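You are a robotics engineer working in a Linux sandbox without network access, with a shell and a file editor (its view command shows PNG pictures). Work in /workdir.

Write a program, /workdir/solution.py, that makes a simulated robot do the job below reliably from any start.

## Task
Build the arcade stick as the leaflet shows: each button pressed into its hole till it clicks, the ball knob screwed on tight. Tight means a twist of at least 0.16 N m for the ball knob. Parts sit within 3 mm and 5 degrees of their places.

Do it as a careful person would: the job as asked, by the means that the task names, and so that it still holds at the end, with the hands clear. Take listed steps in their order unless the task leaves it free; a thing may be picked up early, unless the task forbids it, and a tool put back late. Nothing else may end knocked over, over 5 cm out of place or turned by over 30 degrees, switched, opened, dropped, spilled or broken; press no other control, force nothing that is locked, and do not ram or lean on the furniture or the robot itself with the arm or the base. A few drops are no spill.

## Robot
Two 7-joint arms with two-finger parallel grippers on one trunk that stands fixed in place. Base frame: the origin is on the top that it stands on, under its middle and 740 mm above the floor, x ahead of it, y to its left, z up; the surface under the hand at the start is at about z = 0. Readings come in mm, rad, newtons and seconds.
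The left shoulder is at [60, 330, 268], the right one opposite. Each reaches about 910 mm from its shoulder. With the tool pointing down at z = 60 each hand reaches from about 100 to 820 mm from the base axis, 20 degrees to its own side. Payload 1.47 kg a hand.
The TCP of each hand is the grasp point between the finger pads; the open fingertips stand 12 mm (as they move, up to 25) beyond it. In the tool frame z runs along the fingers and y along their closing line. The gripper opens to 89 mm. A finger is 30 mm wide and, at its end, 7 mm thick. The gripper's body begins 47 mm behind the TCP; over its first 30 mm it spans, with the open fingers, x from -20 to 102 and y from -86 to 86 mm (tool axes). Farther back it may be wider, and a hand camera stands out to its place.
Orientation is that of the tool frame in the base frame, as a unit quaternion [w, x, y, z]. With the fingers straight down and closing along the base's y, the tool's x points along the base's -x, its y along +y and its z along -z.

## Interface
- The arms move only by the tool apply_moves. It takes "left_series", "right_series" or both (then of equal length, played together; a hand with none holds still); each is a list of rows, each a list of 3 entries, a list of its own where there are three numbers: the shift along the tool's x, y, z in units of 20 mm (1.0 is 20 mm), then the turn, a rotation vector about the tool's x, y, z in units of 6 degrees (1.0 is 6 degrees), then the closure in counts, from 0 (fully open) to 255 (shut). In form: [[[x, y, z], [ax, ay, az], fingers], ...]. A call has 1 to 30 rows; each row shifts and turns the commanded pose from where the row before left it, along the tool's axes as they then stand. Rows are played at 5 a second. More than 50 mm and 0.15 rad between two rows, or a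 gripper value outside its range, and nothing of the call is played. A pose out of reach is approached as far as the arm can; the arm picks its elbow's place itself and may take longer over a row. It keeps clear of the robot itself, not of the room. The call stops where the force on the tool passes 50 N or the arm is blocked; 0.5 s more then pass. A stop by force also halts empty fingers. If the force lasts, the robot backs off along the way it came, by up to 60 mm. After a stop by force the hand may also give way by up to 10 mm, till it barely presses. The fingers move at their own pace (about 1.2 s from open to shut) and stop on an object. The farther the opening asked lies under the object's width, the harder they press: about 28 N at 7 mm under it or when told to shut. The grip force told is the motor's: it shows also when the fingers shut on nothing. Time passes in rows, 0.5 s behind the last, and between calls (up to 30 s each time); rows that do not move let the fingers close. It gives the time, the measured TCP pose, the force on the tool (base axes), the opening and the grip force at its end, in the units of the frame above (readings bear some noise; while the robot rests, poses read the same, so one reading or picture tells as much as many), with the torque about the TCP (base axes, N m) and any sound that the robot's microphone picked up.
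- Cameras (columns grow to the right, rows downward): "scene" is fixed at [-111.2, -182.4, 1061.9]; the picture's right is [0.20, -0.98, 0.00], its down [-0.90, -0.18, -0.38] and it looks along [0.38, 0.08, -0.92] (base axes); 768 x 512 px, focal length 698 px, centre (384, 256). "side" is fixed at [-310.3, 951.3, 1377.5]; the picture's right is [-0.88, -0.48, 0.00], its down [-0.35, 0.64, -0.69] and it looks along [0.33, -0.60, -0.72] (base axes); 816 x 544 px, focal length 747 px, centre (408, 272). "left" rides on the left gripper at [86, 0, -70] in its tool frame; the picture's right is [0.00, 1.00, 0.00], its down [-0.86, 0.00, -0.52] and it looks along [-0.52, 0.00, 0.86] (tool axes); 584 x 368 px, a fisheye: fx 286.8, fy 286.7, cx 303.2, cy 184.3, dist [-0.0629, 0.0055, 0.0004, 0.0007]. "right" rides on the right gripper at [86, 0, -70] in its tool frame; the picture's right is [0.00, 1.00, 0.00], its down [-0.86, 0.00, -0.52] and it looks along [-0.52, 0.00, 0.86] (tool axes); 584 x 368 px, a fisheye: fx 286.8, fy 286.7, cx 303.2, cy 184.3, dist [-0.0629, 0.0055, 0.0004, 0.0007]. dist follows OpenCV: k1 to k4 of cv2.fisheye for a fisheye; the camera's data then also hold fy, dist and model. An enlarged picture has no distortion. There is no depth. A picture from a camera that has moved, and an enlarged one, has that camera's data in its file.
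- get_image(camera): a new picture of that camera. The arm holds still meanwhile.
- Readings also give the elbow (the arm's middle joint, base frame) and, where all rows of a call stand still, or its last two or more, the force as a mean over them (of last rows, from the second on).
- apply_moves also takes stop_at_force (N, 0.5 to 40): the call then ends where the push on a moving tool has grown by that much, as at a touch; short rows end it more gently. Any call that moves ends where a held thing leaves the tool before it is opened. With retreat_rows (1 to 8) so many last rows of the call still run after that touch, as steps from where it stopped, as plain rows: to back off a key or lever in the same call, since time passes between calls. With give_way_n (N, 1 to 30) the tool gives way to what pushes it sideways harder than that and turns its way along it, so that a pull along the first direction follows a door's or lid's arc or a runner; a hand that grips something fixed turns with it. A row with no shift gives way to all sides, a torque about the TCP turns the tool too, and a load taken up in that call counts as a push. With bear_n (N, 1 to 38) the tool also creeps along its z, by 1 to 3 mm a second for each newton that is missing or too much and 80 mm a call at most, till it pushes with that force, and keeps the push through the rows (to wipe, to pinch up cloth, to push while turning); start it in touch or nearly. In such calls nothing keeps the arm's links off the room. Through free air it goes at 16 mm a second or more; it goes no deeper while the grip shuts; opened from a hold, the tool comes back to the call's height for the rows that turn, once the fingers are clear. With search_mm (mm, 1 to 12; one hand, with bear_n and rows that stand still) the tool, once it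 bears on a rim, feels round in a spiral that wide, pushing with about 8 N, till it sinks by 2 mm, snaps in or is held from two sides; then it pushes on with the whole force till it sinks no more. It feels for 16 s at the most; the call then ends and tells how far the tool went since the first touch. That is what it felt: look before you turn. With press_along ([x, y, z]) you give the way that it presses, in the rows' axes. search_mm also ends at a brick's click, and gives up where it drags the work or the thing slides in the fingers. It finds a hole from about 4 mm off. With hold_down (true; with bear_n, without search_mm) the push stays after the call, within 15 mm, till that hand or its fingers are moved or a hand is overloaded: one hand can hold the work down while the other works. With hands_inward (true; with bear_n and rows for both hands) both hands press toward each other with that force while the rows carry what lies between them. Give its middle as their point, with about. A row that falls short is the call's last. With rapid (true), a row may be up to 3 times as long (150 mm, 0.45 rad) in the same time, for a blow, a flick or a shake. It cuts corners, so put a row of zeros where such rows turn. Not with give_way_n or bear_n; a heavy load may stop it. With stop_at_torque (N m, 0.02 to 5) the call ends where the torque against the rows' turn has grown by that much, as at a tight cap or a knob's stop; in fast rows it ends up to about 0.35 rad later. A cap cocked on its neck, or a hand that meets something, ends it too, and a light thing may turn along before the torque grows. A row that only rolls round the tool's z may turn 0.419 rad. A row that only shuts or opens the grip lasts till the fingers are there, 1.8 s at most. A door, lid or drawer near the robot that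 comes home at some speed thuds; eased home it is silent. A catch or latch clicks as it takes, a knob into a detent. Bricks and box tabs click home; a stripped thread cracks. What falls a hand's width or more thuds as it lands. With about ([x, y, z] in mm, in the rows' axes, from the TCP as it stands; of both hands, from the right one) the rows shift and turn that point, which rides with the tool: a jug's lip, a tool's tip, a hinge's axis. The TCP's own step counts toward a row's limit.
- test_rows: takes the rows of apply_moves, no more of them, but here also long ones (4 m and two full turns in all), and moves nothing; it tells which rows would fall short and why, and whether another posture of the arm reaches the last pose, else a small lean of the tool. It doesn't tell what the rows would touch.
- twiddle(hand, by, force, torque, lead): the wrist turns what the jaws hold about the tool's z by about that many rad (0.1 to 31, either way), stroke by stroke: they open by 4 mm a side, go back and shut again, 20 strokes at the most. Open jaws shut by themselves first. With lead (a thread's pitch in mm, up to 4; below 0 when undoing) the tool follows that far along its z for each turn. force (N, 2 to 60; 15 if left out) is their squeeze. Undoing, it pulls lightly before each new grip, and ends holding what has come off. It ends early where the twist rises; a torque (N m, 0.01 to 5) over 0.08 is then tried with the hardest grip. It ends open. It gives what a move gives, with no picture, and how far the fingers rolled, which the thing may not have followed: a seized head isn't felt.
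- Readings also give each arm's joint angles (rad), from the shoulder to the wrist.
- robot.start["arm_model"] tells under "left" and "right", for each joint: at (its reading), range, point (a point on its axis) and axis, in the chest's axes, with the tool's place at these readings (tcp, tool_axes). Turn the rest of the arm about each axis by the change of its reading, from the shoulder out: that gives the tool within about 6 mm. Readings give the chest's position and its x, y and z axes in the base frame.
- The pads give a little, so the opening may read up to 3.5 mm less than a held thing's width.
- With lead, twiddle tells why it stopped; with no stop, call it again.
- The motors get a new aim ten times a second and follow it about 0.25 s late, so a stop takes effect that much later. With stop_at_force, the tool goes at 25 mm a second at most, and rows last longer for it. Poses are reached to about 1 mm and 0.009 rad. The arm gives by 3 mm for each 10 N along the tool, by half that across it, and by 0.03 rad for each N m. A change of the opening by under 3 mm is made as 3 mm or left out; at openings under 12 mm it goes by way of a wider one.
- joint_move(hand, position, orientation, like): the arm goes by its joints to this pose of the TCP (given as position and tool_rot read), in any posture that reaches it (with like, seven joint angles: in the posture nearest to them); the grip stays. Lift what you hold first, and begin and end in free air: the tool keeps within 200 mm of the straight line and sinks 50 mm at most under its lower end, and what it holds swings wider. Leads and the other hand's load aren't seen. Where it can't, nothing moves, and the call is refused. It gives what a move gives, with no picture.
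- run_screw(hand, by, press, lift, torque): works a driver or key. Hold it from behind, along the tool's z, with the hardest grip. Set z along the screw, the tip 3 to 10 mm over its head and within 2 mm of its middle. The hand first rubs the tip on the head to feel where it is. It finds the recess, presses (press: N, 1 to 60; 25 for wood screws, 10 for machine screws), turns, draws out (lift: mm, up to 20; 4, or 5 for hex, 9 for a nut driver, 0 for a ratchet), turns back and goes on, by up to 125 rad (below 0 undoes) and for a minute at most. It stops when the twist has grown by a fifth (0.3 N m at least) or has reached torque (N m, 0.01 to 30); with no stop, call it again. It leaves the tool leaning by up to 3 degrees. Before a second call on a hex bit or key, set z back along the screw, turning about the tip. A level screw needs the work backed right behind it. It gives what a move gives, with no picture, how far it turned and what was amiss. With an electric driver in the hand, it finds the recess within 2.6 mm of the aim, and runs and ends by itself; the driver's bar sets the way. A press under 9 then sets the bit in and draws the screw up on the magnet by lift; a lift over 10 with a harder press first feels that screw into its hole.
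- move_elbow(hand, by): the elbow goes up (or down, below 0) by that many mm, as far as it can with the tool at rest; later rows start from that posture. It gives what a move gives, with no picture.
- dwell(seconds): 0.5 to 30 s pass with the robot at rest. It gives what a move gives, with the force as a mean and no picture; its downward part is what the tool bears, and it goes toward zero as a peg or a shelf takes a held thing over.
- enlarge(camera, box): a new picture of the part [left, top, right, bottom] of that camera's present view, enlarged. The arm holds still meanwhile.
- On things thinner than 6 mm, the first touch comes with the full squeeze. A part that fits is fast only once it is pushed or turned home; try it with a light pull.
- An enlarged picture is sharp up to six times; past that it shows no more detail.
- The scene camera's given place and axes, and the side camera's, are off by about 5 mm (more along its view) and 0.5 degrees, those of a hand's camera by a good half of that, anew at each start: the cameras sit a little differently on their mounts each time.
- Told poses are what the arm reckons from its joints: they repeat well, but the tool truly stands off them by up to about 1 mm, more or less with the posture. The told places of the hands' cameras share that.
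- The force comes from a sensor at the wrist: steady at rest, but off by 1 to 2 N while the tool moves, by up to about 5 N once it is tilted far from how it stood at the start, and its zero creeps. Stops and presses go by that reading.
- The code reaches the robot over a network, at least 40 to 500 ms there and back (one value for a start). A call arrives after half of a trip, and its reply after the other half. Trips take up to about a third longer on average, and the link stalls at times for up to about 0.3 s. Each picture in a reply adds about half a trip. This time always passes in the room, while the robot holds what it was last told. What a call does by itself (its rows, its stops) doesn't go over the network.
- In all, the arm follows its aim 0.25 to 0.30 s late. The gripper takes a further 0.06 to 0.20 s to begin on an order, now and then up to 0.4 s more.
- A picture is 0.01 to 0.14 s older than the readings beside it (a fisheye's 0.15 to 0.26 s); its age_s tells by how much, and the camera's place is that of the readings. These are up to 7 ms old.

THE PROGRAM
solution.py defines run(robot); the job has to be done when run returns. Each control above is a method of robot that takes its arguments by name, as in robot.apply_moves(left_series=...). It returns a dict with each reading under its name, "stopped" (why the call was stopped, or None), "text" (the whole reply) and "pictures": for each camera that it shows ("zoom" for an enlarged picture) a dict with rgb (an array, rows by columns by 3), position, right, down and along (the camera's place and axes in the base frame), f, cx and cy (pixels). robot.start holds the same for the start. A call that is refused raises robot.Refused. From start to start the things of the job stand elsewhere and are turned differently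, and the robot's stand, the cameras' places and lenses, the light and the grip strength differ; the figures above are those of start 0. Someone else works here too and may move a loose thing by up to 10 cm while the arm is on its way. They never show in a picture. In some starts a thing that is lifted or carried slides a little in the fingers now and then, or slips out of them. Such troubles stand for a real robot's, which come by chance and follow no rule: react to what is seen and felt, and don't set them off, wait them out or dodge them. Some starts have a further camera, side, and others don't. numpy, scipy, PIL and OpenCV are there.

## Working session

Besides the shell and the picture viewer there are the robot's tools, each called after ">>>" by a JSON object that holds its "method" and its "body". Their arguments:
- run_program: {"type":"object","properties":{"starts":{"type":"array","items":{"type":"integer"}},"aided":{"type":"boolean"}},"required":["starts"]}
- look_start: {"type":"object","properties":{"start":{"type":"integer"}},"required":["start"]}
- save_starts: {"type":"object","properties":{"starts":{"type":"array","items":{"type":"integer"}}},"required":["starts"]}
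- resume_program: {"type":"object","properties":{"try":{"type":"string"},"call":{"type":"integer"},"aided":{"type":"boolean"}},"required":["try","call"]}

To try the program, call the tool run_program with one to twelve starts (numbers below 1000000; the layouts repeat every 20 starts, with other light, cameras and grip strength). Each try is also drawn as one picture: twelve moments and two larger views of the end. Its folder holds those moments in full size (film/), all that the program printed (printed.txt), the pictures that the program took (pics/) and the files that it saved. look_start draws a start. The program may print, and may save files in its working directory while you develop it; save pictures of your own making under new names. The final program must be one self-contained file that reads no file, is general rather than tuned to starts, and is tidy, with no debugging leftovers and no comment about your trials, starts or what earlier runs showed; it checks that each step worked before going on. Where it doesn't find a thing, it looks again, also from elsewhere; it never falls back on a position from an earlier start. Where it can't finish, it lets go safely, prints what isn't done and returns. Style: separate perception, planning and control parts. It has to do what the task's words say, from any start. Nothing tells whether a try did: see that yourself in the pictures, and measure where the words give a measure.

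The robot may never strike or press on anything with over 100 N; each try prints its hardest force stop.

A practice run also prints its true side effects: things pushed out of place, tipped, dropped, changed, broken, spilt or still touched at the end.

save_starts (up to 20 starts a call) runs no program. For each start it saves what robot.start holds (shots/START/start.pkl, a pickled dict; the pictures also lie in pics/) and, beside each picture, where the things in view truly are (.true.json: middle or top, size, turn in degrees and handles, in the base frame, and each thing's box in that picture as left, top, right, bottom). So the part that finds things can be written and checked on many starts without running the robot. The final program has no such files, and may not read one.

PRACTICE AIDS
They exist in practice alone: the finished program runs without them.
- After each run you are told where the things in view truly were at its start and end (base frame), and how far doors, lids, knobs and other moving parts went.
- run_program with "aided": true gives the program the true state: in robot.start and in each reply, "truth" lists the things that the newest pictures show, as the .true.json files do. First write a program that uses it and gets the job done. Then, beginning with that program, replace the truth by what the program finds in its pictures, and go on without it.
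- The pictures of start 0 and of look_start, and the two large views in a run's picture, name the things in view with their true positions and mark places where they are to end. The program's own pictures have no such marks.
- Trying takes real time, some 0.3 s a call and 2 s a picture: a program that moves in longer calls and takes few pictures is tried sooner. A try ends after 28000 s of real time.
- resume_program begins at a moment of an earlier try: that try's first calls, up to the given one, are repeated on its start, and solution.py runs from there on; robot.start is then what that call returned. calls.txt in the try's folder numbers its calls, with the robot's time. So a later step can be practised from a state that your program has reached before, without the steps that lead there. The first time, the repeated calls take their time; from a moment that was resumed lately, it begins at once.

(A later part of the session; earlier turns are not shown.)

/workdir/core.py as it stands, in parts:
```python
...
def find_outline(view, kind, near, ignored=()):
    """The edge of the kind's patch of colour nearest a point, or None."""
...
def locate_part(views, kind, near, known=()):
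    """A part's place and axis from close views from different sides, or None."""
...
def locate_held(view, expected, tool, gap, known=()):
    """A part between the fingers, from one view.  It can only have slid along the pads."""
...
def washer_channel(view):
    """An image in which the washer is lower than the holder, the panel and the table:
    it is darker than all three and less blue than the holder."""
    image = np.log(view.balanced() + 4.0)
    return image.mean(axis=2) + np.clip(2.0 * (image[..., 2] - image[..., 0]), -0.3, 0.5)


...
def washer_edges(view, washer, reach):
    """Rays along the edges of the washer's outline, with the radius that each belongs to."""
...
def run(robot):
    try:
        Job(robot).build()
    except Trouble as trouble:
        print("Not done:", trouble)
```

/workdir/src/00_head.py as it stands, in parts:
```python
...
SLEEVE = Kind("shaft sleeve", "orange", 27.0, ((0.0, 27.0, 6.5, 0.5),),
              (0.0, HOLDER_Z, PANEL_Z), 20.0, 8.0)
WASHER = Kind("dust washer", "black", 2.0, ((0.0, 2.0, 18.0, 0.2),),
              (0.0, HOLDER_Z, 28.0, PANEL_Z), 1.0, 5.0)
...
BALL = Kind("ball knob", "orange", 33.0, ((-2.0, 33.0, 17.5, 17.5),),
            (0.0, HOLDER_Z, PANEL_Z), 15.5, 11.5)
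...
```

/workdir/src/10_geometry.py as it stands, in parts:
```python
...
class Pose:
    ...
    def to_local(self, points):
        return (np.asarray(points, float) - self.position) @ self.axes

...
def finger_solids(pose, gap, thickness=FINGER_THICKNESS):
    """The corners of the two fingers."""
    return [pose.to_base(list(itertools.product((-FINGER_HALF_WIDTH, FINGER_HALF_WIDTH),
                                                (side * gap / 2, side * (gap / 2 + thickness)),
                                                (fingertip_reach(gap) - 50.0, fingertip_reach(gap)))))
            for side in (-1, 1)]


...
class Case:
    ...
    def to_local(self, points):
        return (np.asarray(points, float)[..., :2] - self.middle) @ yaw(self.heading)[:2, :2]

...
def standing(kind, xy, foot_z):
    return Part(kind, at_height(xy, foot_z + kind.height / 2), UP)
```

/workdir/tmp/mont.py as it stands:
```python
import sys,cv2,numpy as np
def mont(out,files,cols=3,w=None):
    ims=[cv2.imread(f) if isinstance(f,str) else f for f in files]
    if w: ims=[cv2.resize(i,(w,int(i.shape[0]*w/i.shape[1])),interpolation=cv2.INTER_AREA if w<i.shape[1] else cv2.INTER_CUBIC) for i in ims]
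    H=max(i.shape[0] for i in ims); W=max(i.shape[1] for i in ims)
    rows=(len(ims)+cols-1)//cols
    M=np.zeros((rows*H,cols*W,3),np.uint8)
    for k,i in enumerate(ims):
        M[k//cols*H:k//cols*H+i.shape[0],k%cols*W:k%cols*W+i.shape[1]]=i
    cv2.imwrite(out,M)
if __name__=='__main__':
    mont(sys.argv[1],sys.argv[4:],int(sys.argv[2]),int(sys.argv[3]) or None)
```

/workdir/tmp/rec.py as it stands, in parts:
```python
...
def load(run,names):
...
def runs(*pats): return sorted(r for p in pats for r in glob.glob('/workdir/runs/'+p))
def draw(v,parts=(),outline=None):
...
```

>>> {"method": "run_program", "body": {"starts": [1,2,4,5,6,7], "aided": true}}

```text
start 1: the program ran to its end; ended at 506 s after 328 calls; force stops 0; side effects: stick sleeve is still touched; picture: runs/015_start1/film.png
truly, at the start (base frame, mm): shaft sleeve middle [337.0, 346.0, 33.0], turned -90.0 degrees; dust washer middle [337.0, 282.0, 29.0], turned -90.0 degrees; green arcade button middle [215.0, 341.0, 20.0], turned -90.0 degrees; red arcade button middle [215.0, 279.0, 20.0], turned -90.0 degrees; yellow arcade button middle [281.0, 401.0, 16.0], turned 130.0 degrees; blue arcade button middle [273.0, 279.0, 20.0], turned -90.0 degrees; yellow arcade button middle [213.0, -147.0, 20.0], turned -94.0 degrees; blue arcade button middle [208.0, -209.0, 20.0], turned -94.0 degrees; red arcade button middle [309.0, -296.0, 16.0], turned -23.0 degrees; green arcade button middle [238.0, -302.0, 16.0], turned 27.0 degrees; ball knob middle [332.0, -187.0, 37.0], turned -94.0 degrees; arcade stick leaflet middle [577.0, -193.0, 133.0], turned -84.0 degrees; ball holder middle [272.0, -183.0, 14.0], turned -94.0 degrees; arcade stick case middle [282.0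, 60.0, 45.0], turned -90.0 degrees; teal t-shirt middle [530.0, 184.0, 46.0], its own corners (two of the hem, then the upper outer ends) [[629.0, 141.0, 2.0], [597.0, 160.0, 2.0], [627.0, 223.0, 31.0], [626.0, 210.0, 4.0]], the middle of its top edge [472.0, 205.0, 79.0], 13% lying open; sleeve holder middle [277.0, 310.0, 16.0], turned -90.0 degrees
truly, at the end (base frame, mm): shaft sleeve middle [282.0, 148.0, 89.0], turned -90.0 degrees; dust washer middle [336.0, 282.0, 29.0], turned -90.0 degrees; green arcade button middle [272.0, -16.0, 44.0], turned -148.0 degrees; red arcade button middle [258.0, 60.0, 44.0], turned -119.0 degrees; yellow arcade button middle [311.0, 23.0, 44.0], turned 132.0 degrees; blue arcade button middle [304.0, -55.0, 44.0], turned -90.0 degrees; yellow arcade button middle [272.0, 23.0, 44.0], turned -97.0 degrees; blue arcade button middle [265.0, -55.0, 44.0], turned -59.0 degrees; red arcade button middle [297.0, 60.0, 44.0], turned -27.0 degrees; green arcade button middle [311.0, -16.0, 44.0], turned 72.0 degrees; ball knob middle [332.0, -187.0, 37.0], turned -94.0 degrees; arcade stick case middle [282.0, 60.0, 45.0], turned -90.0 degrees; sleeve holder middle [276.0, 310.0, 16.0], turned -90.0 degrees; teal t-shirt middle [530.0, 184.0, 46.0], its own corners (two of the hem, then the upper outer ends) [[629.0, 141.0, 2.0], [597.0, 160.0, 2.0], [627.0, 223.0, 31.0], [626.0, 210.0, 4.0]], the middle of its top edge [472.0, 205.0, 79.0], 13% lying open; blue jack plug middle [217.0, -523.0, 7.0], turned 94.0 degrees; blue lead middle [344.0, -545.0, 3.0]
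Not done: rim

start 2: the program ran to its end; ended at 360 s after 204 calls; force stops 0; side effects: none; picture: runs/015_start2/film.png
truly, at the start (base frame, mm): shaft sleeve middle [338.0, 281.0, 33.0], turned -90.0 degrees; dust washer middle [338.0, 217.0, 29.0], turned -90.0 degrees; green arcade button middle [216.0, 276.0, 20.0], turned -90.0 degrees; red arcade button middle [216.0, 214.0, 20.0], turned -90.0 degrees; yellow arcade button middle [267.0, 354.0, 16.0], turned 114.0 degrees; blue arcade button middle [275.0, 276.0, 20.0], turned 142.0 degrees; yellow arcade button middle [215.0, -209.0, 20.0], turned -90.0 degrees; blue arcade button middle [215.0, -271.0, 20.0], turned -90.0 degrees; red arcade button middle [273.0, -209.0, 20.0], turned -90.0 degrees; green arcade button middle [254.0, -360.0, 16.0], turned -58.0 degrees; ball knob middle [337.0, -240.0, 37.0], turned -90.0 degrees; arcade stick leaflet middle [527.0, -292.0, 133.0], turned -97.0 degrees; arcade stick case middle [282.0, 10.0, 45.0], turned -90.0 degrees; ball holder middle [277.0, -240.0, 14.0], turned -90.0 degrees; teal t-shirt middle [530.0, 134.0, 46.0], its own corners (two of the hem, then the upper outer ends) [[629.0, 91.0, 2.0], [597.0, 110.0, 2.0], [627.0, 173.0, 31.0], [626.0, 160.0, 4.0]], the middle of its top edge [472.0, 155.0, 79.0], 13% lying open; sleeve holder middle [278.0, 245.0, 16.0], turned -90.0 degrees
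truly, at the end (base frame, mm): shaft sleeve middle [337.0, 281.0, 33.0], turned -91.0 degrees; dust washer middle [337.0, 217.0, 29.0], turned -91.0 degrees; green arcade button middle [215.0, 277.0, 20.0], turned -90.0 degrees; red arcade button middle [258.0, 10.0, 44.0], turned -104.0 degrees; yellow arcade button middle [351.0, 132.0, 68.0], turned -108.0 degrees; blue arcade button middle [274.0, 276.0, 20.0], turned 142.0 degrees; yellow arcade button middle [272.0, -27.0, 44.0], turned -77.0 degrees; blue arcade button middle [215.0, -271.0, 20.0], turned -90.0 degrees; red arcade button middle [297.0, 10.0, 44.0], turned -90.0 degrees; green arcade button middle [254.0, -360.0, 16.0], turned -58.0 degrees; ball knob middle [337.0, -240.0, 37.0], turned -90.0 degrees; arcade stick case middle [282.0, 10.0, 45.0], turned -90.0 degrees; sleeve holder middle [277.0, 245.0, 16.0], turned -90.0 degrees; teal t-shirt middle [530.0, 134.0, 46.0], its own corners (two of the hem, then the upper outer ends) [[629.0, 91.0, 2.0], [597.0, 110.0, 2.0], [627.0, 173.0, 31.0], [626.0, 160.0, 4.0]], the middle of its top edge [472.0, 155.0, 79.0], 13% lying open; arcade stick leaflet middle [527.0, -292.0, 133.0], turned -97.0 degrees; ball holder middle [277.0, -240.0, 14.0], turned -90.0 degrees
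Not done: no yellow button was found

start 4: the program ran to its end; ended at 875 s after 421 calls; force stops 0; side effects: none; picture: runs/015_start4/film.png
truly, at the start (base frame, mm): shaft sleeve middle [337.0, 346.0, 33.0], turned -90.0 degrees; dust washer middle [337.0, 282.0, 29.0], turned -90.0 degrees; green arcade button middle [215.0, 341.0, 20.0], turned -90.0 degrees; red arcade button middle [215.0, 279.0, 20.0], turned -90.0 degrees; yellow arcade button middle [271.0, 399.0, 16.0], turned -88.0 degrees; blue arcade button middle [274.0, 341.0, 20.0], turned 87.0 degrees; yellow arcade button middle [215.0, -159.0, 20.0], turned -90.0 degrees; blue arcade button middle [246.0, -310.0, 16.0], turned 23.0 degrees; red arcade button middle [273.0, -159.0, 20.0], turned -90.0 degrees; green arcade button middle [273.0, -221.0, 20.0], turned -90.0 degrees; ball knob middle [337.0, -190.0, 37.0], turned -90.0 degrees; arcade stick leaflet middle [520.0, -185.0, 133.0], turned -89.0 degrees; sleeve holder middle [277.0, 310.0, 16.0], turned -90.0 degrees; arcade stick case middle [282.0, 60.0, 45.0], turned -90.0 degrees; teal t-shirt middle [530.0, 184.0, 46.0], its own corners (two of the hem, then the upper outer ends) [[629.0, 141.0, 2.0], [597.0, 160.0, 2.0], [627.0, 223.0, 31.0], [626.0, 210.0, 4.0]], the middle of its top edge [472.0, 205.0, 79.0], 13% lying open; ball holder middle [277.0, -190.0, 14.0], turned -90.0 degrees
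truly, at the end (base frame, mm): shaft sleeve middle [282.0, 148.0, 65.0], turned -89.0 degrees; dust washer middle [281.0, 149.0, 53.0], turned -88.0 degrees; green arcade button middle [272.0, -16.0, 44.0], turned -153.0 degrees; red arcade button middle [258.0, 60.0, 44.0], turned -117.0 degrees; yellow arcade button middle [311.0, 23.0, 44.0], turned -117.0 degrees; blue arcade button middle [304.0, -55.0, 44.0], turned 39.0 degrees; yellow arcade button middle [272.0, 23.0, 44.0], turned -89.0 degrees; blue arcade button middle [265.0, -55.0, 44.0], turned 101.0 degrees; red arcade button middle [297.0, 60.0, 44.0], turned -91.0 degrees; green arcade button middle [311.0, -16.0, 44.0], turned -89.0 degrees; ball knob middle [282.0, 148.0, 97.0], turned -90.0 degrees; sleeve holder middle [277.0, 310.0, 16.0], turned -90.0 degrees; blue jack plug middle [217.0, -523.0, 7.0], turned 94.0 degrees; blue lead middle [344.0, -545.0, 3.0]; green jack plug middle [217.0, 548.0, 7.0], turned -101.0 degrees; green lead middle [344.0, 570.0, 3.0]

start 5: the program ran to its end; ended at 488 s after 306 calls; force stops 0; side effects: stick sleeve is still touched; picture: runs/015_start5/film.png
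truly, at the start (base frame, mm): shaft sleeve middle [337.0, 296.0, 33.0], turned -90.0 degrees; dust washer middle [337.0, 232.0, 29.0], turned -90.0 degrees; green arcade button middle [215.0, 291.0, 20.0], turned -90.0 degrees; red arcade button middle [215.0, 229.0, 20.0], turned -90.0 degrees; yellow arcade button middle [273.0, 291.0, 20.0], turned -90.0 degrees; blue arcade button middle [273.0, 229.0, 20.0], turned -90.0 degrees; yellow arcade button middle [232.0, -202.0, 20.0], turned -89.0 degrees; blue arcade button middle [256.0, -353.0, 16.0], turned 155.0 degrees; red arcade button middle [290.0, -201.0, 20.0], turned -89.0 degrees; green arcade button middle [291.0, -263.0, 20.0], turned -89.0 degrees; ball knob middle [355.0, -231.0, 37.0], turned -89.0 degrees; arcade stick leaflet middle [556.0, -211.0, 133.0], turned -101.0 degrees; teal t-shirt middle [530.0, 134.0, 46.0], its own corners (two of the hem, then the upper outer ends) [[629.0, 91.0, 2.0], [597.0, 110.0, 2.0], [627.0, 173.0, 31.0], [626.0, 160.0, 4.0]], the middle of its top edge [472.0, 155.0, 79.0], 13% lying open; sleeve holder middle [277.0, 260.0, 16.0], turned -90.0 degrees; arcade stick case middle [282.0, 10.0, 45.0], turned -90.0 degrees; ball holder middle [295.0, -232.0, 14.0], turned -89.0 degrees
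truly, at the end (base frame, mm): shaft sleeve middle [283.0, 98.0, 91.0], turned -90.0 degrees; dust washer middle [337.0, 232.0, 29.0], turned -90.0 degrees; green arcade button middle [272.0, -66.0, 44.0], turned -135.0 degrees; red arcade button middle [258.0, 10.0, 44.0], turned -103.0 degrees; yellow arcade button middle [311.0, -27.0, 44.0], turned -104.0 degrees; blue arcade button middle [304.0, -105.0, 44.0], turned -89.0 degrees; yellow arcade button middle [272.0, -27.0, 44.0], turned -89.0 degrees; blue arcade button middle [265.0, -105.0, 44.0], turned -145.0 degrees; red arcade button middle [297.0, 10.0, 44.0], turned -80.0 degrees; green arcade button middle [311.0, -66.0, 44.0], turned -90.0 degrees; ball knob middle [355.0, -231.0, 37.0], turned -89.0 degrees; arcade stick case middle [282.0, 10.0, 45.0], turned -90.0 degrees; sleeve holder middle [277.0, 260.0, 16.0], turned -90.0 degrees; teal t-shirt middle [530.0, 134.0, 46.0], its own corners (two of the hem, then the upper outer ends) [[629.0, 91.0, 2.0], [597.0, 110.0, 2.0], [627.0, 173.0, 31.0], [626.0, 160.0, 4.0]], the middle of its top edge [472.0, 155.0, 79.0], 13% lying open; ball holder middle [295.0, -232.0, 14.0], turned -89.0 degrees; blue jack plug middle [217.0, -573.0, 7.0], turned 94.0 degrees
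Not done: rim

start 6: the program ran to its end; ended at 881 s after 371 calls; force stops 0; side effects: none; picture: runs/015_start6/film.png
truly, at the start (base frame, mm): shaft sleeve middle [337.0, 296.0, 33.0], turned -90.0 degrees; dust washer middle [337.0, 232.0, 29.0], turned -90.0 degrees; green arcade button middle [215.0, 291.0, 20.0], turned -90.0 degrees; red arcade button middle [215.0, 229.0, 20.0], turned -90.0 degrees; yellow arcade button middle [273.0, 291.0, 20.0], turned -90.0 degrees; blue arcade button middle [273.0, 229.0, 20.0], turned -90.0 degrees; yellow arcade button middle [236.0, -352.0, 16.0], turned -131.0 degrees; blue arcade button middle [316.0, -351.0, 16.0], turned 153.0 degrees; red arcade button middle [273.0, -209.0, 20.0], turned -90.0 degrees; green arcade button middle [273.0, -271.0, 20.0], turned -90.0 degrees; ball knob middle [337.0, -240.0, 37.0], turned -90.0 degrees; arcade stick leaflet middle [547.0, -220.0, 133.0], turned -87.0 degrees; ball holder middle [277.0, -240.0, 14.0], turned -90.0 degrees; teal t-shirt middle [530.0, 134.0, 46.0], its own corners (two of the hem, then the upper outer ends) [[629.0, 91.0, 2.0], [597.0, 110.0, 2.0], [627.0, 173.0, 31.0], [626.0, 160.0, 4.0]], the middle of its top edge [472.0, 155.0, 79.0], 13% lying open; arcade stick case middle [282.0, 10.0, 45.0], turned -90.0 degrees; sleeve holder middle [277.0, 260.0, 16.0], turned -90.0 degrees
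truly, at the end (base frame, mm): shaft sleeve middle [281.0, 98.0, 65.0], turned -90.0 degrees; dust washer middle [280.0, 98.0, 53.0], turned -90.0 degrees; green arcade button middle [272.0, -66.0, 44.0], turned -134.0 degrees; red arcade button middle [257.0, 10.0, 44.0], turned -104.0 degrees; yellow arcade button middle [311.0, -27.0, 44.0], turned -104.0 degrees; blue arcade button middle [304.0, -105.0, 44.0], turned -90.0 degrees; yellow arcade button middle [272.0, -27.0, 44.0], turned -72.0 degrees; blue arcade button middle [265.0, -105.0, 44.0], turned 148.0 degrees; red arcade button middle [296.0, 10.0, 44.0], turned -90.0 degrees; green arcade button middle [311.0, -66.0, 44.0], turned -90.0 degrees; ball knob middle [281.0, 98.0, 97.0], turned -165.0 degrees; green jack plug middle [217.0, 498.0, 7.0], turned -101.0 degrees; green lead middle [344.0, 520.0, 3.0]; sleeve holder middle [276.0, 260.0, 16.0], turned -90.0 degrees; ball holder middle [276.0, -240.0, 14.0], turned -90.0 degrees; blue jack plug middle [217.0, -573.0, 7.0], turned 94.0 degrees

start 7: the program ran to its end; ended at 512 s after 325 calls; force stops 0; side effects: stick sleeve is still touched; picture: runs/015_start7/film.png
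truly, at the start (base frame, mm): shaft sleeve middle [337.0, 196.0, 33.0], turned -90.0 degrees; dust washer middle [337.0, 132.0, 29.0], turned -90.0 degrees; green arcade button middle [215.0, 191.0, 20.0], turned -90.0 degrees; red arcade button middle [215.0, 129.0, 20.0], turned -90.0 degrees; yellow arcade button middle [273.0, 191.0, 20.0], turned -90.0 degrees; blue arcade button middle [273.0, 129.0, 20.0], turned -90.0 degrees; yellow arcade button middle [215.0, -309.0, 20.0], turned -90.0 degrees; blue arcade button middle [297.0, -450.0, 16.0], turned 83.0 degrees; red arcade button middle [273.0, -309.0, 20.0], turned -90.0 degrees; green arcade button middle [238.0, -424.0, 16.0], turned 37.0 degrees; ball knob middle [337.0, -340.0, 37.0], turned -90.0 degrees; teal t-shirt middle [530.0, 34.0, 46.0], its own corners (two of the hem, then the upper outer ends) [[629.0, -9.0, 2.0], [597.0, 10.0, 2.0], [627.0, 73.0, 31.0], [626.0, 60.0, 4.0]], the middle of its top edge [472.0, 55.0, 79.0], 13% lying open; sleeve holder middle [277.0, 160.0, 16.0], turned -90.0 degrees; arcade stick case middle [282.0, -90.0, 45.0], turned -90.0 degrees; arcade stick leaflet middle [555.0, -304.0, 133.0], turned -99.0 degrees; ball holder middle [277.0, -340.0, 14.0], turned -90.0 degrees
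truly, at the end (base frame, mm): shaft sleeve middle [282.0, -1.0, 91.0], turned -90.0 degrees; dust washer middle [337.0, 132.0, 29.0], turned -90.0 degrees; green arcade button middle [272.0, -166.0, 44.0], turned -104.0 degrees; red arcade button middle [258.0, -90.0, 44.0], turned -90.0 degrees; yellow arcade button middle [311.0, -127.0, 44.0], turned -90.0 degrees; blue arcade button middle [304.0, -205.0, 44.0], turned -90.0 degrees; yellow arcade button middle [272.0, -127.0, 44.0], turned -45.0 degrees; blue arcade button middle [265.0, -205.0, 44.0], turned 81.0 degrees; red arcade button middle [297.0, -90.0, 44.0], turned -45.0 degrees; green arcade button middle [311.0, -166.0, 44.0], turned 100.0 degrees; ball knob middle [336.0, -340.0, 37.0], turned -90.0 degrees; arcade stick case middle [282.0, -90.0, 45.0], turned -90.0 degrees; sleeve holder middle [277.0, 160.0, 16.0], turned -90.0 degrees; teal t-shirt middle [530.0, 34.0, 46.0], its own corners (two of the hem, then the upper outer ends) [[629.0, -9.0, 2.0], [597.0, 10.0, 2.0], [627.0, 73.0, 31.0], [626.0, 60.0, 4.0]], the middle of its top edge [472.0, 55.0, 79.0], 13% lying open; ball holder middle [276.0, -340.0, 14.0], turned -90.0 degrees; arcade stick leaflet middle [555.0, -304.0, 133.0], turned -99.0 degrees
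Not done: rim
```

```bash
cd /workdir
for s in 1 2 4 5 6 7; do echo == $s; grep -e TROUBLE -e STOP -e HEARD -e SHORT -e LEAN -e ELBOW -e twist -e None$ -e 'lowered False' runs/015_start$s/log.txt | grep -v -e 'lowered True' -e carried| cut -c1-150; done; for s in 1 5 7; do tail -9 runs/015_start$s/log.txt | cut -c1-130; done
```

```text
== 1
#327 506s lowered False [0.31,-0.61,21.5] [0.3,-0.7,-0.7] stopped in row 8 (left hand): the force on the tool changed by as much as was asked; the com
#327 506s TROUBLE rim
== 2
#153 275s   STOP apply_moves stopped in row 13 (left hand): the held thing left the tool; the commanded pose is now the measured one
#153 275s TROUBLE lost
#162 289s located yellow button [355.89,128.04,64.0] None
#168 299s located yellow button [354.97,131.23,64.0] None
#178 317s located yellow button [358.57,127.63,64.0] None
#178 317s TROUBLE no yellow button was found
#187 331s located yellow button [356.03,128.06,64.0] None
#193 341s located yellow button [353.27,132.13,64.0] None
#203 359s located yellow button [357.66,128.53,64.0] None
#203 359s TROUBLE no yellow button was found
== 4
#329 561s located dust washer [339.57,279.93,24.0] None
#343 585s TROUBLE missed
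#355 602s located dust washer [338.57,281.93,24.0] None
#364 617s located dust washer [337.57,283.93,24.0] None
#416 700s lowered False [0.38,0.19,1.8] [-0.8,0.3,-0.1] stopped in row 4 (right hand): the force on the tool changed by as much as was asked; the comm
#417 766s twist False [281.34,148.56,83.9] None
#418 831s twist False [281.17,147.5,81.9] None
#419 857s twist True [281.31,147.94,81.7] the twist at the wrist rose to the torque asked for
#420 870s twist True [281.09,148.12,81.7] the twist at the wrist rose to the torque asked for
#421 875s   ELBOW (-99.9,-508.0,444.9) (308.1,-410.4,259.5)
== 5
#305 488s lowered False [0.33,-0.43,23.9] [0.1,-0.2,-0.5] stopped in row 8 (left hand): the force on the tool changed by as much as was asked; the com
#305 488s TROUBLE rim
== 6
#366 694s lowered False [0.04,0.33,2.0] [0.8,0.9,-2.2] stopped in row 4 (right hand): the force on the tool changed by as much as was asked; the comma
#367 760s twist False [280.98,96.19,83.4] None
#368 826s twist False [281.21,96.57,82.2] None
#369 863s twist True [281.13,97.41,81.7] the twist at the wrist rose to the torque asked for
#370 876s twist True [281.3,97.56,81.8] the twist at the wrist rose to the torque asked for
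== 7
#15 34s   ELBOW (-91.9,-443.2,497.9) (215.8,-168.0,152.1)
#17 37s   ELBOW (-96.1,-465.9,482.1) (285.6,-185.5,177.9)
#324 511s lowered False [-0.06,0.44,24.1] [-0.8,-1.2,0.8] stopped in row 7 (left hand): the force on the tool changed by as much as was asked; the com
#324 511s TROUBLE rim
#300 467s pressed 2.12 (None,snap) [-5.04,9.28,21.09] 0.82
#310 482s located shaft sleeve [339.59,344.68,26.0] [336.9,345.19,20.0]
#311 482s grasp [336.9,345.19,56.65] (90.0,[0.0,0.0,0.0])
#318 495s gripped 12.9 [-0.0,-0.09,0.05]
#321 500s carried 12.9 None
#322 500s inhand [-0.04,0.02,36.7] [-5.58,0.99,45.66] 20.76 0.31
#323 500s refined [0.17,0.13,0.0]
#327 506s lowered False [0.31,-0.61,21.5] [0.3,-0.7,-0.7] stopped in row 8 (left hand): the force on the tool changed by as much a
#327 506s TROUBLE rim
#282 453s pressed 1.42 (None,snap) [-3.44,8.42,20.45] 0.02
#291 468s located shaft sleeve [338.08,294.77,26.0] [336.74,295.89,20.0]
#292 468s grasp [336.74,295.89,56.65] (90.0,[0.0,0.0,0.0])
#295 475s gripped 12.9 [0.16,0.31,-0.05]
#297 479s carried 12.9 None
#298 479s inhand [0.36,0.06,36.6] [-5.56,1.74,44.59] 15.29 0.43
#299 479s refined [-0.51,0.05,0.0]
#305 488s lowered False [0.33,-0.43,23.9] [0.1,-0.2,-0.5] stopped in row 8 (left hand): the force on the tool changed by as much a
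#305 488s TROUBLE rim
#301 477s pressed 1.62 (None,None,snap) [-3.8,11.96,23.32] 0.42
#310 491s located shaft sleeve [339.63,195.7,26.0] [337.33,196.2,20.0]
#311 491s grasp [337.33,196.2,56.65] (90.0,[0.0,0.0,0.0])
#318 503s gripped 12.7 [-0.13,-0.2,0.25]
#320 508s carried 12.7 None
#321 508s inhand [-0.3,0.0,36.9] [-19.03,0.01,60.06] 12.44 0.37
#322 508s refined [-0.49,0.17,0.0]
#324 511s lowered False [-0.06,0.44,24.1] [-0.8,-1.2,0.8] stopped in row 7 (left hand): the force on the tool changed by as much a
#324 511s TROUBLE rim
```

```bash
cd /workdir && cat > tmp/v1.py <<'P'
from rec import *
ims=[]
for r in load('015_start2',['locate_part']):
    if r['n'] in(162,): ims+=[draw(v) for v in r['args'][0]]; print([t for t in r['truth']['T'] if 'yellow' in t[0]])
for r in load('015_start4',['locate_part']):
    if r['args'][1] is WASHER and len(ims)<6:
        p=locate_part(*r['args']); print(r['n'],p and p.foot); ims+=[draw(v,[p]) for v in r['args'][0]]
for run in('015_start1','015_start5','015_start7','015_start4','015_start6'):
  for r in load(run,['locate_held']):
    v,e,tool,gap,known=r['args']
    if e.kind is SLEEVE and run[-1] in '157':
        o=find_outline(v,e.kind,e.middle,finger_solids(tool,gap)); ims.append(draw(v,[e],o))
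    elif e.kind is WASHER or (e.kind is BALL and run[-1]=='4'):
        p,m=locate_held(*r['args']); print(e.kind.name,m,tool.to_local(p.middle)-tool.to_local(e.middle),p.tilt); ims.append(draw(v,[e]))
mont('/workdir/tmp/m1.png',ims,4,384)
P
python3 tmp/v1.py; grep -A12 'located dust' runs/015_start4/log.txt | cut -c1-120 | head -24
```

```text
[('yellow arcade button', [351.0, 132.0, 68.0], 84, -108.0), ('yellow arcade button', [272.0, -27.0, 44.0], 0, -77.0)]
329 None
338 [337.37397076 272.49367074  47.04353638]
dust washer 0.42500000000000004 [-0.37133047  0.32698298  1.29789117] 7.015560800962515
ball knob 0.2828908714137316 [-5.79390528 -0.36618473  5.41874903] 1.026300651227344
dust washer 0.44166666666666665 [ 1.43932717  0.40685732 -2.09399194] 6.1661022968023955
#329 561s located dust washer [339.57,279.93,24.0] None
#338 575s located dust washer [337.57,282.93,24.0] [337.37,272.49,47.04]
#339 575s grasp [337.37,272.49,77.44] (90.0,[0.0,0.0,0.0])
#343 585s gripped 0.0 [0.13,0.01,-0.14]
#343 585s TROUBLE missed
#355 602s located dust washer [338.57,281.93,24.0] None
#364 617s located dust washer [337.57,283.93,24.0] None
#373 632s located dust washer [337.57,279.93,24.0] [336.25,281.5,31.45]
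#374 632s grasp [336.25,281.5,51.39] (90.0,[0.0,0.0,0.0])
#378 641s gripped 36.0 [-0.05,-0.5,-0.19]
#381 647s carried 36.0 None
#382 647s inhand [-0.5,0.0,19.75] [-1.0,0.33,21.04] 7.02 0.43
#383 647s refined [0.19,0.09,0.0]
#389 658s lowered True [-0.27,-0.02,0.16] [0.72,-1.09,0.34] None
#398 673s located ball knob [335.76,-186.98,26.0] [334.74,-189.7,20.0]
#399 673s grasp [334.74,-189.7,48.02] (-90.0,[0.0,0.0,0.0])
#406 686s gripped 34.8 [0.26,-0.4,1.18]
#408 691s carried 34.8 None
#409 691s inhand [0.4,0.05,29.2] [-5.69,-0.32,34.62] 1.03 0.28
#410 691s refined [-0.88,-0.91,0.0]
```

View /workdir/tmp/m1.png

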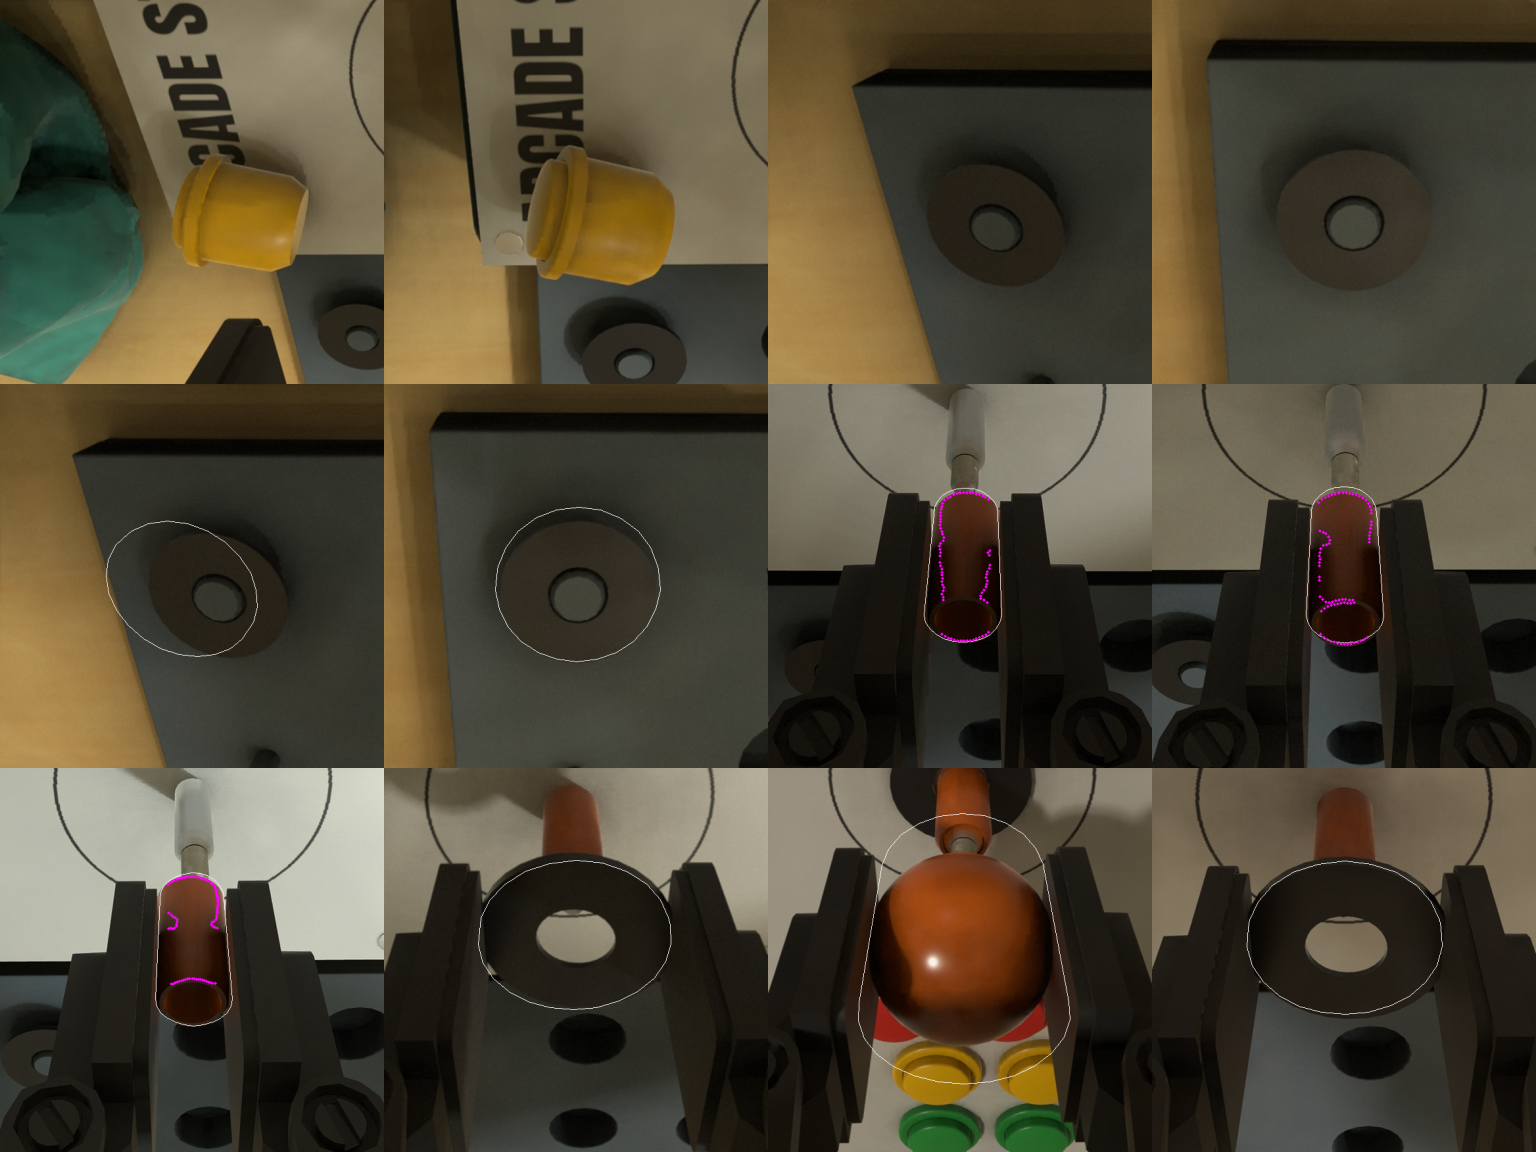

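```bash
cd /workdir && cat > tmp/v2.py <<'P'
from rec import *
for run in runs(*sys.argv[1:]):
    out=[]
    for r in load(run,['locate_held']):
        v,e,tool,gap,known=r['args']
        if not e.kind.body: continue
        p,m=locate_held(*r['args'])
        d=tool.to_local(p.foot)-tool.to_local(e.foot); out.append(f"{d[0]:.1f},{d[2]:.1f},{p.tilt:.0f},{m:.2f}")
    print(run[-10:],' | '.join(out))
P
python3 tmp/v2.py '015*'; cat > solution.py <<'P'
import numpy as np
def run(robot):
    s=robot.start; out=[]
    def sh(r,t=''): out.append(f"{t} {r['time']} z{r['left_position']} F{r['left_force']} {[l[:200] for l in r['text'].split(chr(10)) if not l.startswith(('left_','right_','chest','truth','time','left joints'))]}")
    sh(s)
    row=lambda dx,dy,dz:[[dx/20,dy/20,dz/20],[0,0,0],255]
    z0=s['left_position']
    for dx,dy in((0,0),(1.0,0),(-1.2,.8)):
        r=robot.apply_moves(left_series=[row(dx,dy,0),row(0,0,0)])
        r=robot.apply_moves(left_series=[row(0,0,2)]*4+[row(0,0,0)],stop_at_force=3); sh(r,'low')
        r=robot.apply_moves(left_series=[row(0,0,0)]*2,bear_n=6,search_mm=2); sh(r,'search')
        out.append(str([(t['name'][:6],t['centre'],t['yaw']) for t in robot.get_image(camera='left')['truth'] if 'case' in t['name'] or 'shaft' in t['name']]))
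        r=robot.apply_moves(left_series=[row(0,0,(r['left_position'][2]-119)/3)]*3+[row(0,0,0)]*2)
    print('\n'.join(out))
P
```

```text
015_start1 -1.5,3.2,3,0.20 | -3.0,4.2,0,0.13 | 1.1,1.3,5,0.06 | 3.7,-0.1,9,0.19 | -0.8,2.3,8,0.16 | -4.6,5.3,4,0.08 | 3.3,2.4,9,0.18 | -0.9,2.7,7,0.24
015_start2 -3.5,3.2,1,0.19 | 2.6,1.4,9,0.19 | 0.3,1.9,3,0.06
015_start4 -7.2,7.2,2,0.27 | -4.9,5.8,1,0.22 | 3.7,0.1,7,0.05 | -2.0,4.3,7,0.20 | -4.4,4.8,5,0.15 | 7.1,-2.7,12,0.02 | 0.3,5.3,9,0.23 | -0.2,1.6,4,0.25
015_start5 -1.7,2.0,1,0.18 | 1.2,1.7,5,0.20 | -1.0,2.7,1,0.06 | 1.9,-0.5,4,0.20 | 2.4,-1.5,12,0.18 | 7.4,-2.9,12,0.02 | 5.8,-0.3,15,0.20 | 5.4,-1.5,13,0.21
015_start6 -7.5,6.8,3,0.19 | 1.0,1.6,6,0.12 | 1.6,2.6,8,0.14 | 2.1,0.1,7,0.16 | -4.4,5.0,1,0.18 | 4.6,-1.1,11,0.02 | 2.4,0.6,10,0.14 | 3.4,0.2,11,0.22
015_start7 3.0,-0.6,5,0.08 | -4.2,5.9,3,0.19 | 3.6,2.2,9,0.21 | 0.3,1.1,5,0.23 | 0.1,1.1,4,0.20 | 2.5,0.7,7,0.09 | 4.4,-0.8,9,0.13 | 0.9,1.8,14,0.22
```

>>> {"method": "resume_program", "body": {"try": "015_start5", "call": 305, "aided": true}}

```text
start 5: the program ran to its end; ended at 529 s after 15 calls; force stops 0; side effects: stick sleeve is still touched; picture: runs/016_start5/film.png
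truly, at the start (base frame, mm): shaft sleeve middle [337.0, 296.0, 33.0], turned -90.0 degrees; dust washer middle [337.0, 232.0, 29.0], turned -90.0 degrees; green arcade button middle [215.0, 291.0, 20.0], turned -90.0 degrees; red arcade button middle [215.0, 229.0, 20.0], turned -90.0 degrees; yellow arcade button middle [273.0, 291.0, 20.0], turned -90.0 degrees; blue arcade button middle [273.0, 229.0, 20.0], turned -90.0 degrees; yellow arcade button middle [232.0, -202.0, 20.0], turned -89.0 degrees; blue arcade button middle [256.0, -353.0, 16.0], turned 155.0 degrees; red arcade button middle [290.0, -201.0, 20.0], turned -89.0 degrees; green arcade button middle [291.0, -263.0, 20.0], turned -89.0 degrees; ball knob middle [355.0, -231.0, 37.0], turned -89.0 degrees; arcade stick leaflet middle [556.0, -211.0, 133.0], turned -101.0 degrees; teal t-shirt middle [530.0, 134.0, 46.0], its own corners (two of the hem, then the upper outer ends) [[629.0, 91.0, 2.0], [597.0, 110.0, 2.0], [627.0, 173.0, 31.0], [626.0, 160.0, 4.0]], the middle of its top edge [472.0, 155.0, 79.0], 13% lying open; sleeve holder middle [277.0, 260.0, 16.0], turned -90.0 degrees; arcade stick case middle [282.0, 10.0, 45.0], turned -90.0 degrees; ball holder middle [295.0, -232.0, 14.0], turned -89.0 degrees
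truly, at the end (base frame, mm): shaft sleeve middle [281.0, 98.0, 96.0], turned -90.0 degrees; dust washer middle [337.0, 232.0, 29.0], turned -90.0 degrees; green arcade button middle [272.0, -66.0, 44.0], turned -135.0 degrees; red arcade button middle [258.0, 10.0, 44.0], turned -103.0 degrees; yellow arcade button middle [311.0, -27.0, 44.0], turned -103.0 degrees; blue arcade button middle [304.0, -105.0, 44.0], turned -89.0 degrees; yellow arcade button middle [272.0, -27.0, 44.0], turned -89.0 degrees; blue arcade button middle [265.0, -105.0, 44.0], turned -145.0 degrees; red arcade button middle [297.0, 10.0, 44.0], turned -79.0 degrees; green arcade button middle [311.0, -66.0, 44.0], turned -89.0 degrees; ball knob middle [355.0, -231.0, 37.0], turned -89.0 degrees; arcade stick case middle [282.0, 10.0, 45.0], turned -90.0 degrees; sleeve holder middle [277.0, 260.0, 16.0], turned -90.0 degrees; teal t-shirt middle [530.0, 134.0, 46.0], its own corners (two of the hem, then the upper outer ends) [[629.0, 91.0, 2.0], [597.0, 110.0, 2.0], [627.0, 173.0, 31.0], [626.0, 160.0, 4.0]], the middle of its top edge [472.0, 155.0, 79.0], 13% lying open; ball holder middle [295.0, -232.0, 14.0], turned -89.0 degrees; blue jack plug middle [217.0, -573.0, 7.0], turned 94.0 degrees
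 487.9 z[282.1, 98.8, 114.0] F[0.1, -0.2, -0.5] ["stopped in row 8 (left hand): the force on the tool changed by as much as was asked; the commanded pose now lies on the row's line, as far along as the tool got"]
low 490.7 z[281.7, 98.5, 105.7] F[0.1, 0.1, -0.4] []
search 497.6 z[281.3, 98.1, 88.1] F[0.5, 0.0, -0.1] ['the left tool went since the first touch: [-0.9, -0.3, 0.0]', 'stopped in row 2 (left hand): it sank and bears again, or is held from two sides; the commanded pose is now the measured one']
[('shaft ', [282.0, 98.0, 65.0], -90.0), ('arcade', [282.0, 10.0, 45.0], -90.0)]
low 502.1 z[281.0, 97.1, 114.0] F[0.1, 0.9, 0.1] ["stopped in row 5 (left hand): the force on the tool changed by as much as was asked; the commanded pose now lies on the row's line, as far along as the tool got"]
search 506.2 z[281.1, 98.0, 88.0] F[0.5, 0.2, 0.2] ['the left tool went since the first touch: [-0.3, 0.3, -24.9]', 'stopped in row 2 (left hand): it sank and bears again, or is held from two sides; the commanded pose is now the measured one']
[('shaft ', [282.0, 98.0, 65.0], -90.0), ('arcade', [282.0, 10.0, 45.0], -90.0)]
low 510.9 z[281.0, 98.7, 111.5] F[2.3, -1.4, 0.3] []
search 526.7 z[280.7, 98.2, 87.8] F[1.6, 0.2, 0.4] ['the left tool went since the first touch: [-0.5, -0.5, -0.1]', 'stopped in row 2 (left hand): it sank and bears again, or is held from two sides; the commanded pose is now the measured one']
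[('shaft ', [281.0, 98.0, 65.0], -90.0), ('arcade', [282.0, 10.0, 45.0], -90.0)]
```

```bash
cd /workdir
cat > tmp/v3.py <<'P'
from rec import *
for run in runs(*sys.argv[1:]):
    out=[]
    for r in load(run,['locate_held']):
        v,e,tool,gap,known=r['args']
        T=sorted(r['truth']['T'],key=lambda t:np.linalg.norm(np.array(t[1])-e.middle))[0]
        d=tool.axes.T@(np.array(T[1])-e.middle); out.append(f"{d[0]:.1f},{d[2]:.1f},{T[2]}")
    print(run[-10:],' | '.join(out))
P
python3 tmp/v3.py '015*'
```

```text
015_start1 0.0,-0.0,0 | -0.2,-0.8,0 | -0.7,-0.1,0 | -0.4,-0.2,1 | -0.2,-0.2,0 | 0.1,-0.0,0 | 0.1,-0.6,0 | -0.4,0.3,0 | -1.0,0.1,1
015_start2 0.2,-0.6,0 | -0.3,0.3,0 | 0.0,-0.2,0
015_start4 0.1,-0.0,0 | -0.6,0.5,0 | -0.7,-0.0,0 | 1.2,-0.5,1 | 0.1,-0.6,1 | -0.4,-0.3,0 | 0.0,-0.1,0 | 0.7,0.2,0 | 0.3,0.1,0 | 0.0,1.9,5 | -0.6,-1.1,1
015_start5 0.8,0.1,0 | 0.4,-0.1,0 | 0.3,-0.4,0 | 0.2,-0.0,1 | 0.0,-0.3,0 | 0.5,0.4,0 | 0.7,-0.0,1 | 0.9,-0.1,1 | -0.2,-1.2,0
015_start6 0.3,-0.2,0 | 0.2,-0.3,0 | 0.4,-0.7,0 | 0.4,-0.9,0 | 0.3,0.1,0 | -0.2,0.3,0 | -0.3,-0.6,0 | 1.0,-0.7,0 | -0.2,0.0,0 | 1.0,-0.5,2 | 0.5,-0.5,0
015_start7 1.1,0.0,0 | 0.2,-0.0,0 | -0.5,-0.2,0 | 1.1,-0.1,1 | 0.3,-0.1,0 | -0.8,0.0,0 | -0.8,-0.0,0 | 0.7,-0.1,1 | 0.2,0.0,0
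```

```bash
cd /workdir && cat > tmp/v4.py <<'P'
from rec import *
ims=[]
for run in runs('015*'):
  for r in load(run,['locate_part']):
    views,kind,near,known=r['args']
    if kind is not WASHER: continue
    T=[t for t in r['truth']['T'] if 'washer' in t[0]][0]; w=standing(WASHER,T[1],28.0)
    for v in views:
        if len(ims)<6 or run[-1]=='6':
            c=washer_channel(v); m=np.median(c); ims.append(cv2.cvtColor(np.clip((c-m)*200+150,0,255).astype(np.uint8),cv2.COLOR_GRAY2BGR)[130:454,130:454])
        rays,radii=washer_edges(v,w,3.0); P=v.origin+rays*((29-v.origin[2])/rays[:,2:]); k=radii>10
        out=[]
        for kk in(k,~k):
            f=least_squares(lambda q:np.linalg.norm(P[kk,:2]-q[:2],axis=1)-q[2],[*T[1][:2],radii[kk][0]],loss='cauchy',f_scale=.3)
            out+=[(f.x-[*T[1][:2],0]).round(2),kk.sum(),(np.abs(f.fun)<.4).sum()]
        print(run[-2:],r['n'],*out)
mont('/workdir/tmp/m1.png',ims,4,300)
P
python3 tmp/v4.py
```

```text
t4 329 [ 0.03  0.76 19.45] 60 45 [0.45 1.42 6.76] 60 59
t4 329 [ 0.19 -0.05 19.91] 57 34 [-0.15  1.2   6.68] 60 58
t4 338 [-0.19  0.69 19.39] 60 44 [0.25 1.3  6.73] 60 58
t4 338 [ 0.2  0.3 19.7] 60 32 [-0.19  1.27  6.68] 60 55
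t4 355 [ 0.07  0.82 19.45] 59 46 [0.48 1.57 6.74] 60 57
t4 355 [-0.15  1.05 19.05] 59 42 [-0.18  1.22  6.67] 60 60
t4 364 [ 0.22  0.64 19.45] 60 47 [0.68 1.33 6.73] 60 59
t4 364 [ 0.21  0.03 19.92] 60 36 [-0.18  1.28  6.7 ] 60 57
t4 373 [ 0.3   0.71 19.51] 60 42 [0.7  1.46 6.74] 60 58
t4 373 [ 0.3   0.29 20.03] 59 37 [-0.17  1.63  6.68] 60 59
t6 329 [ 0.07  0.79 19.44] 60 45 [0.29 1.65 6.79] 60 52
t6 329 [ 0.09  0.83 19.39] 60 42 [-0.31  1.52  6.61] 60 51
```

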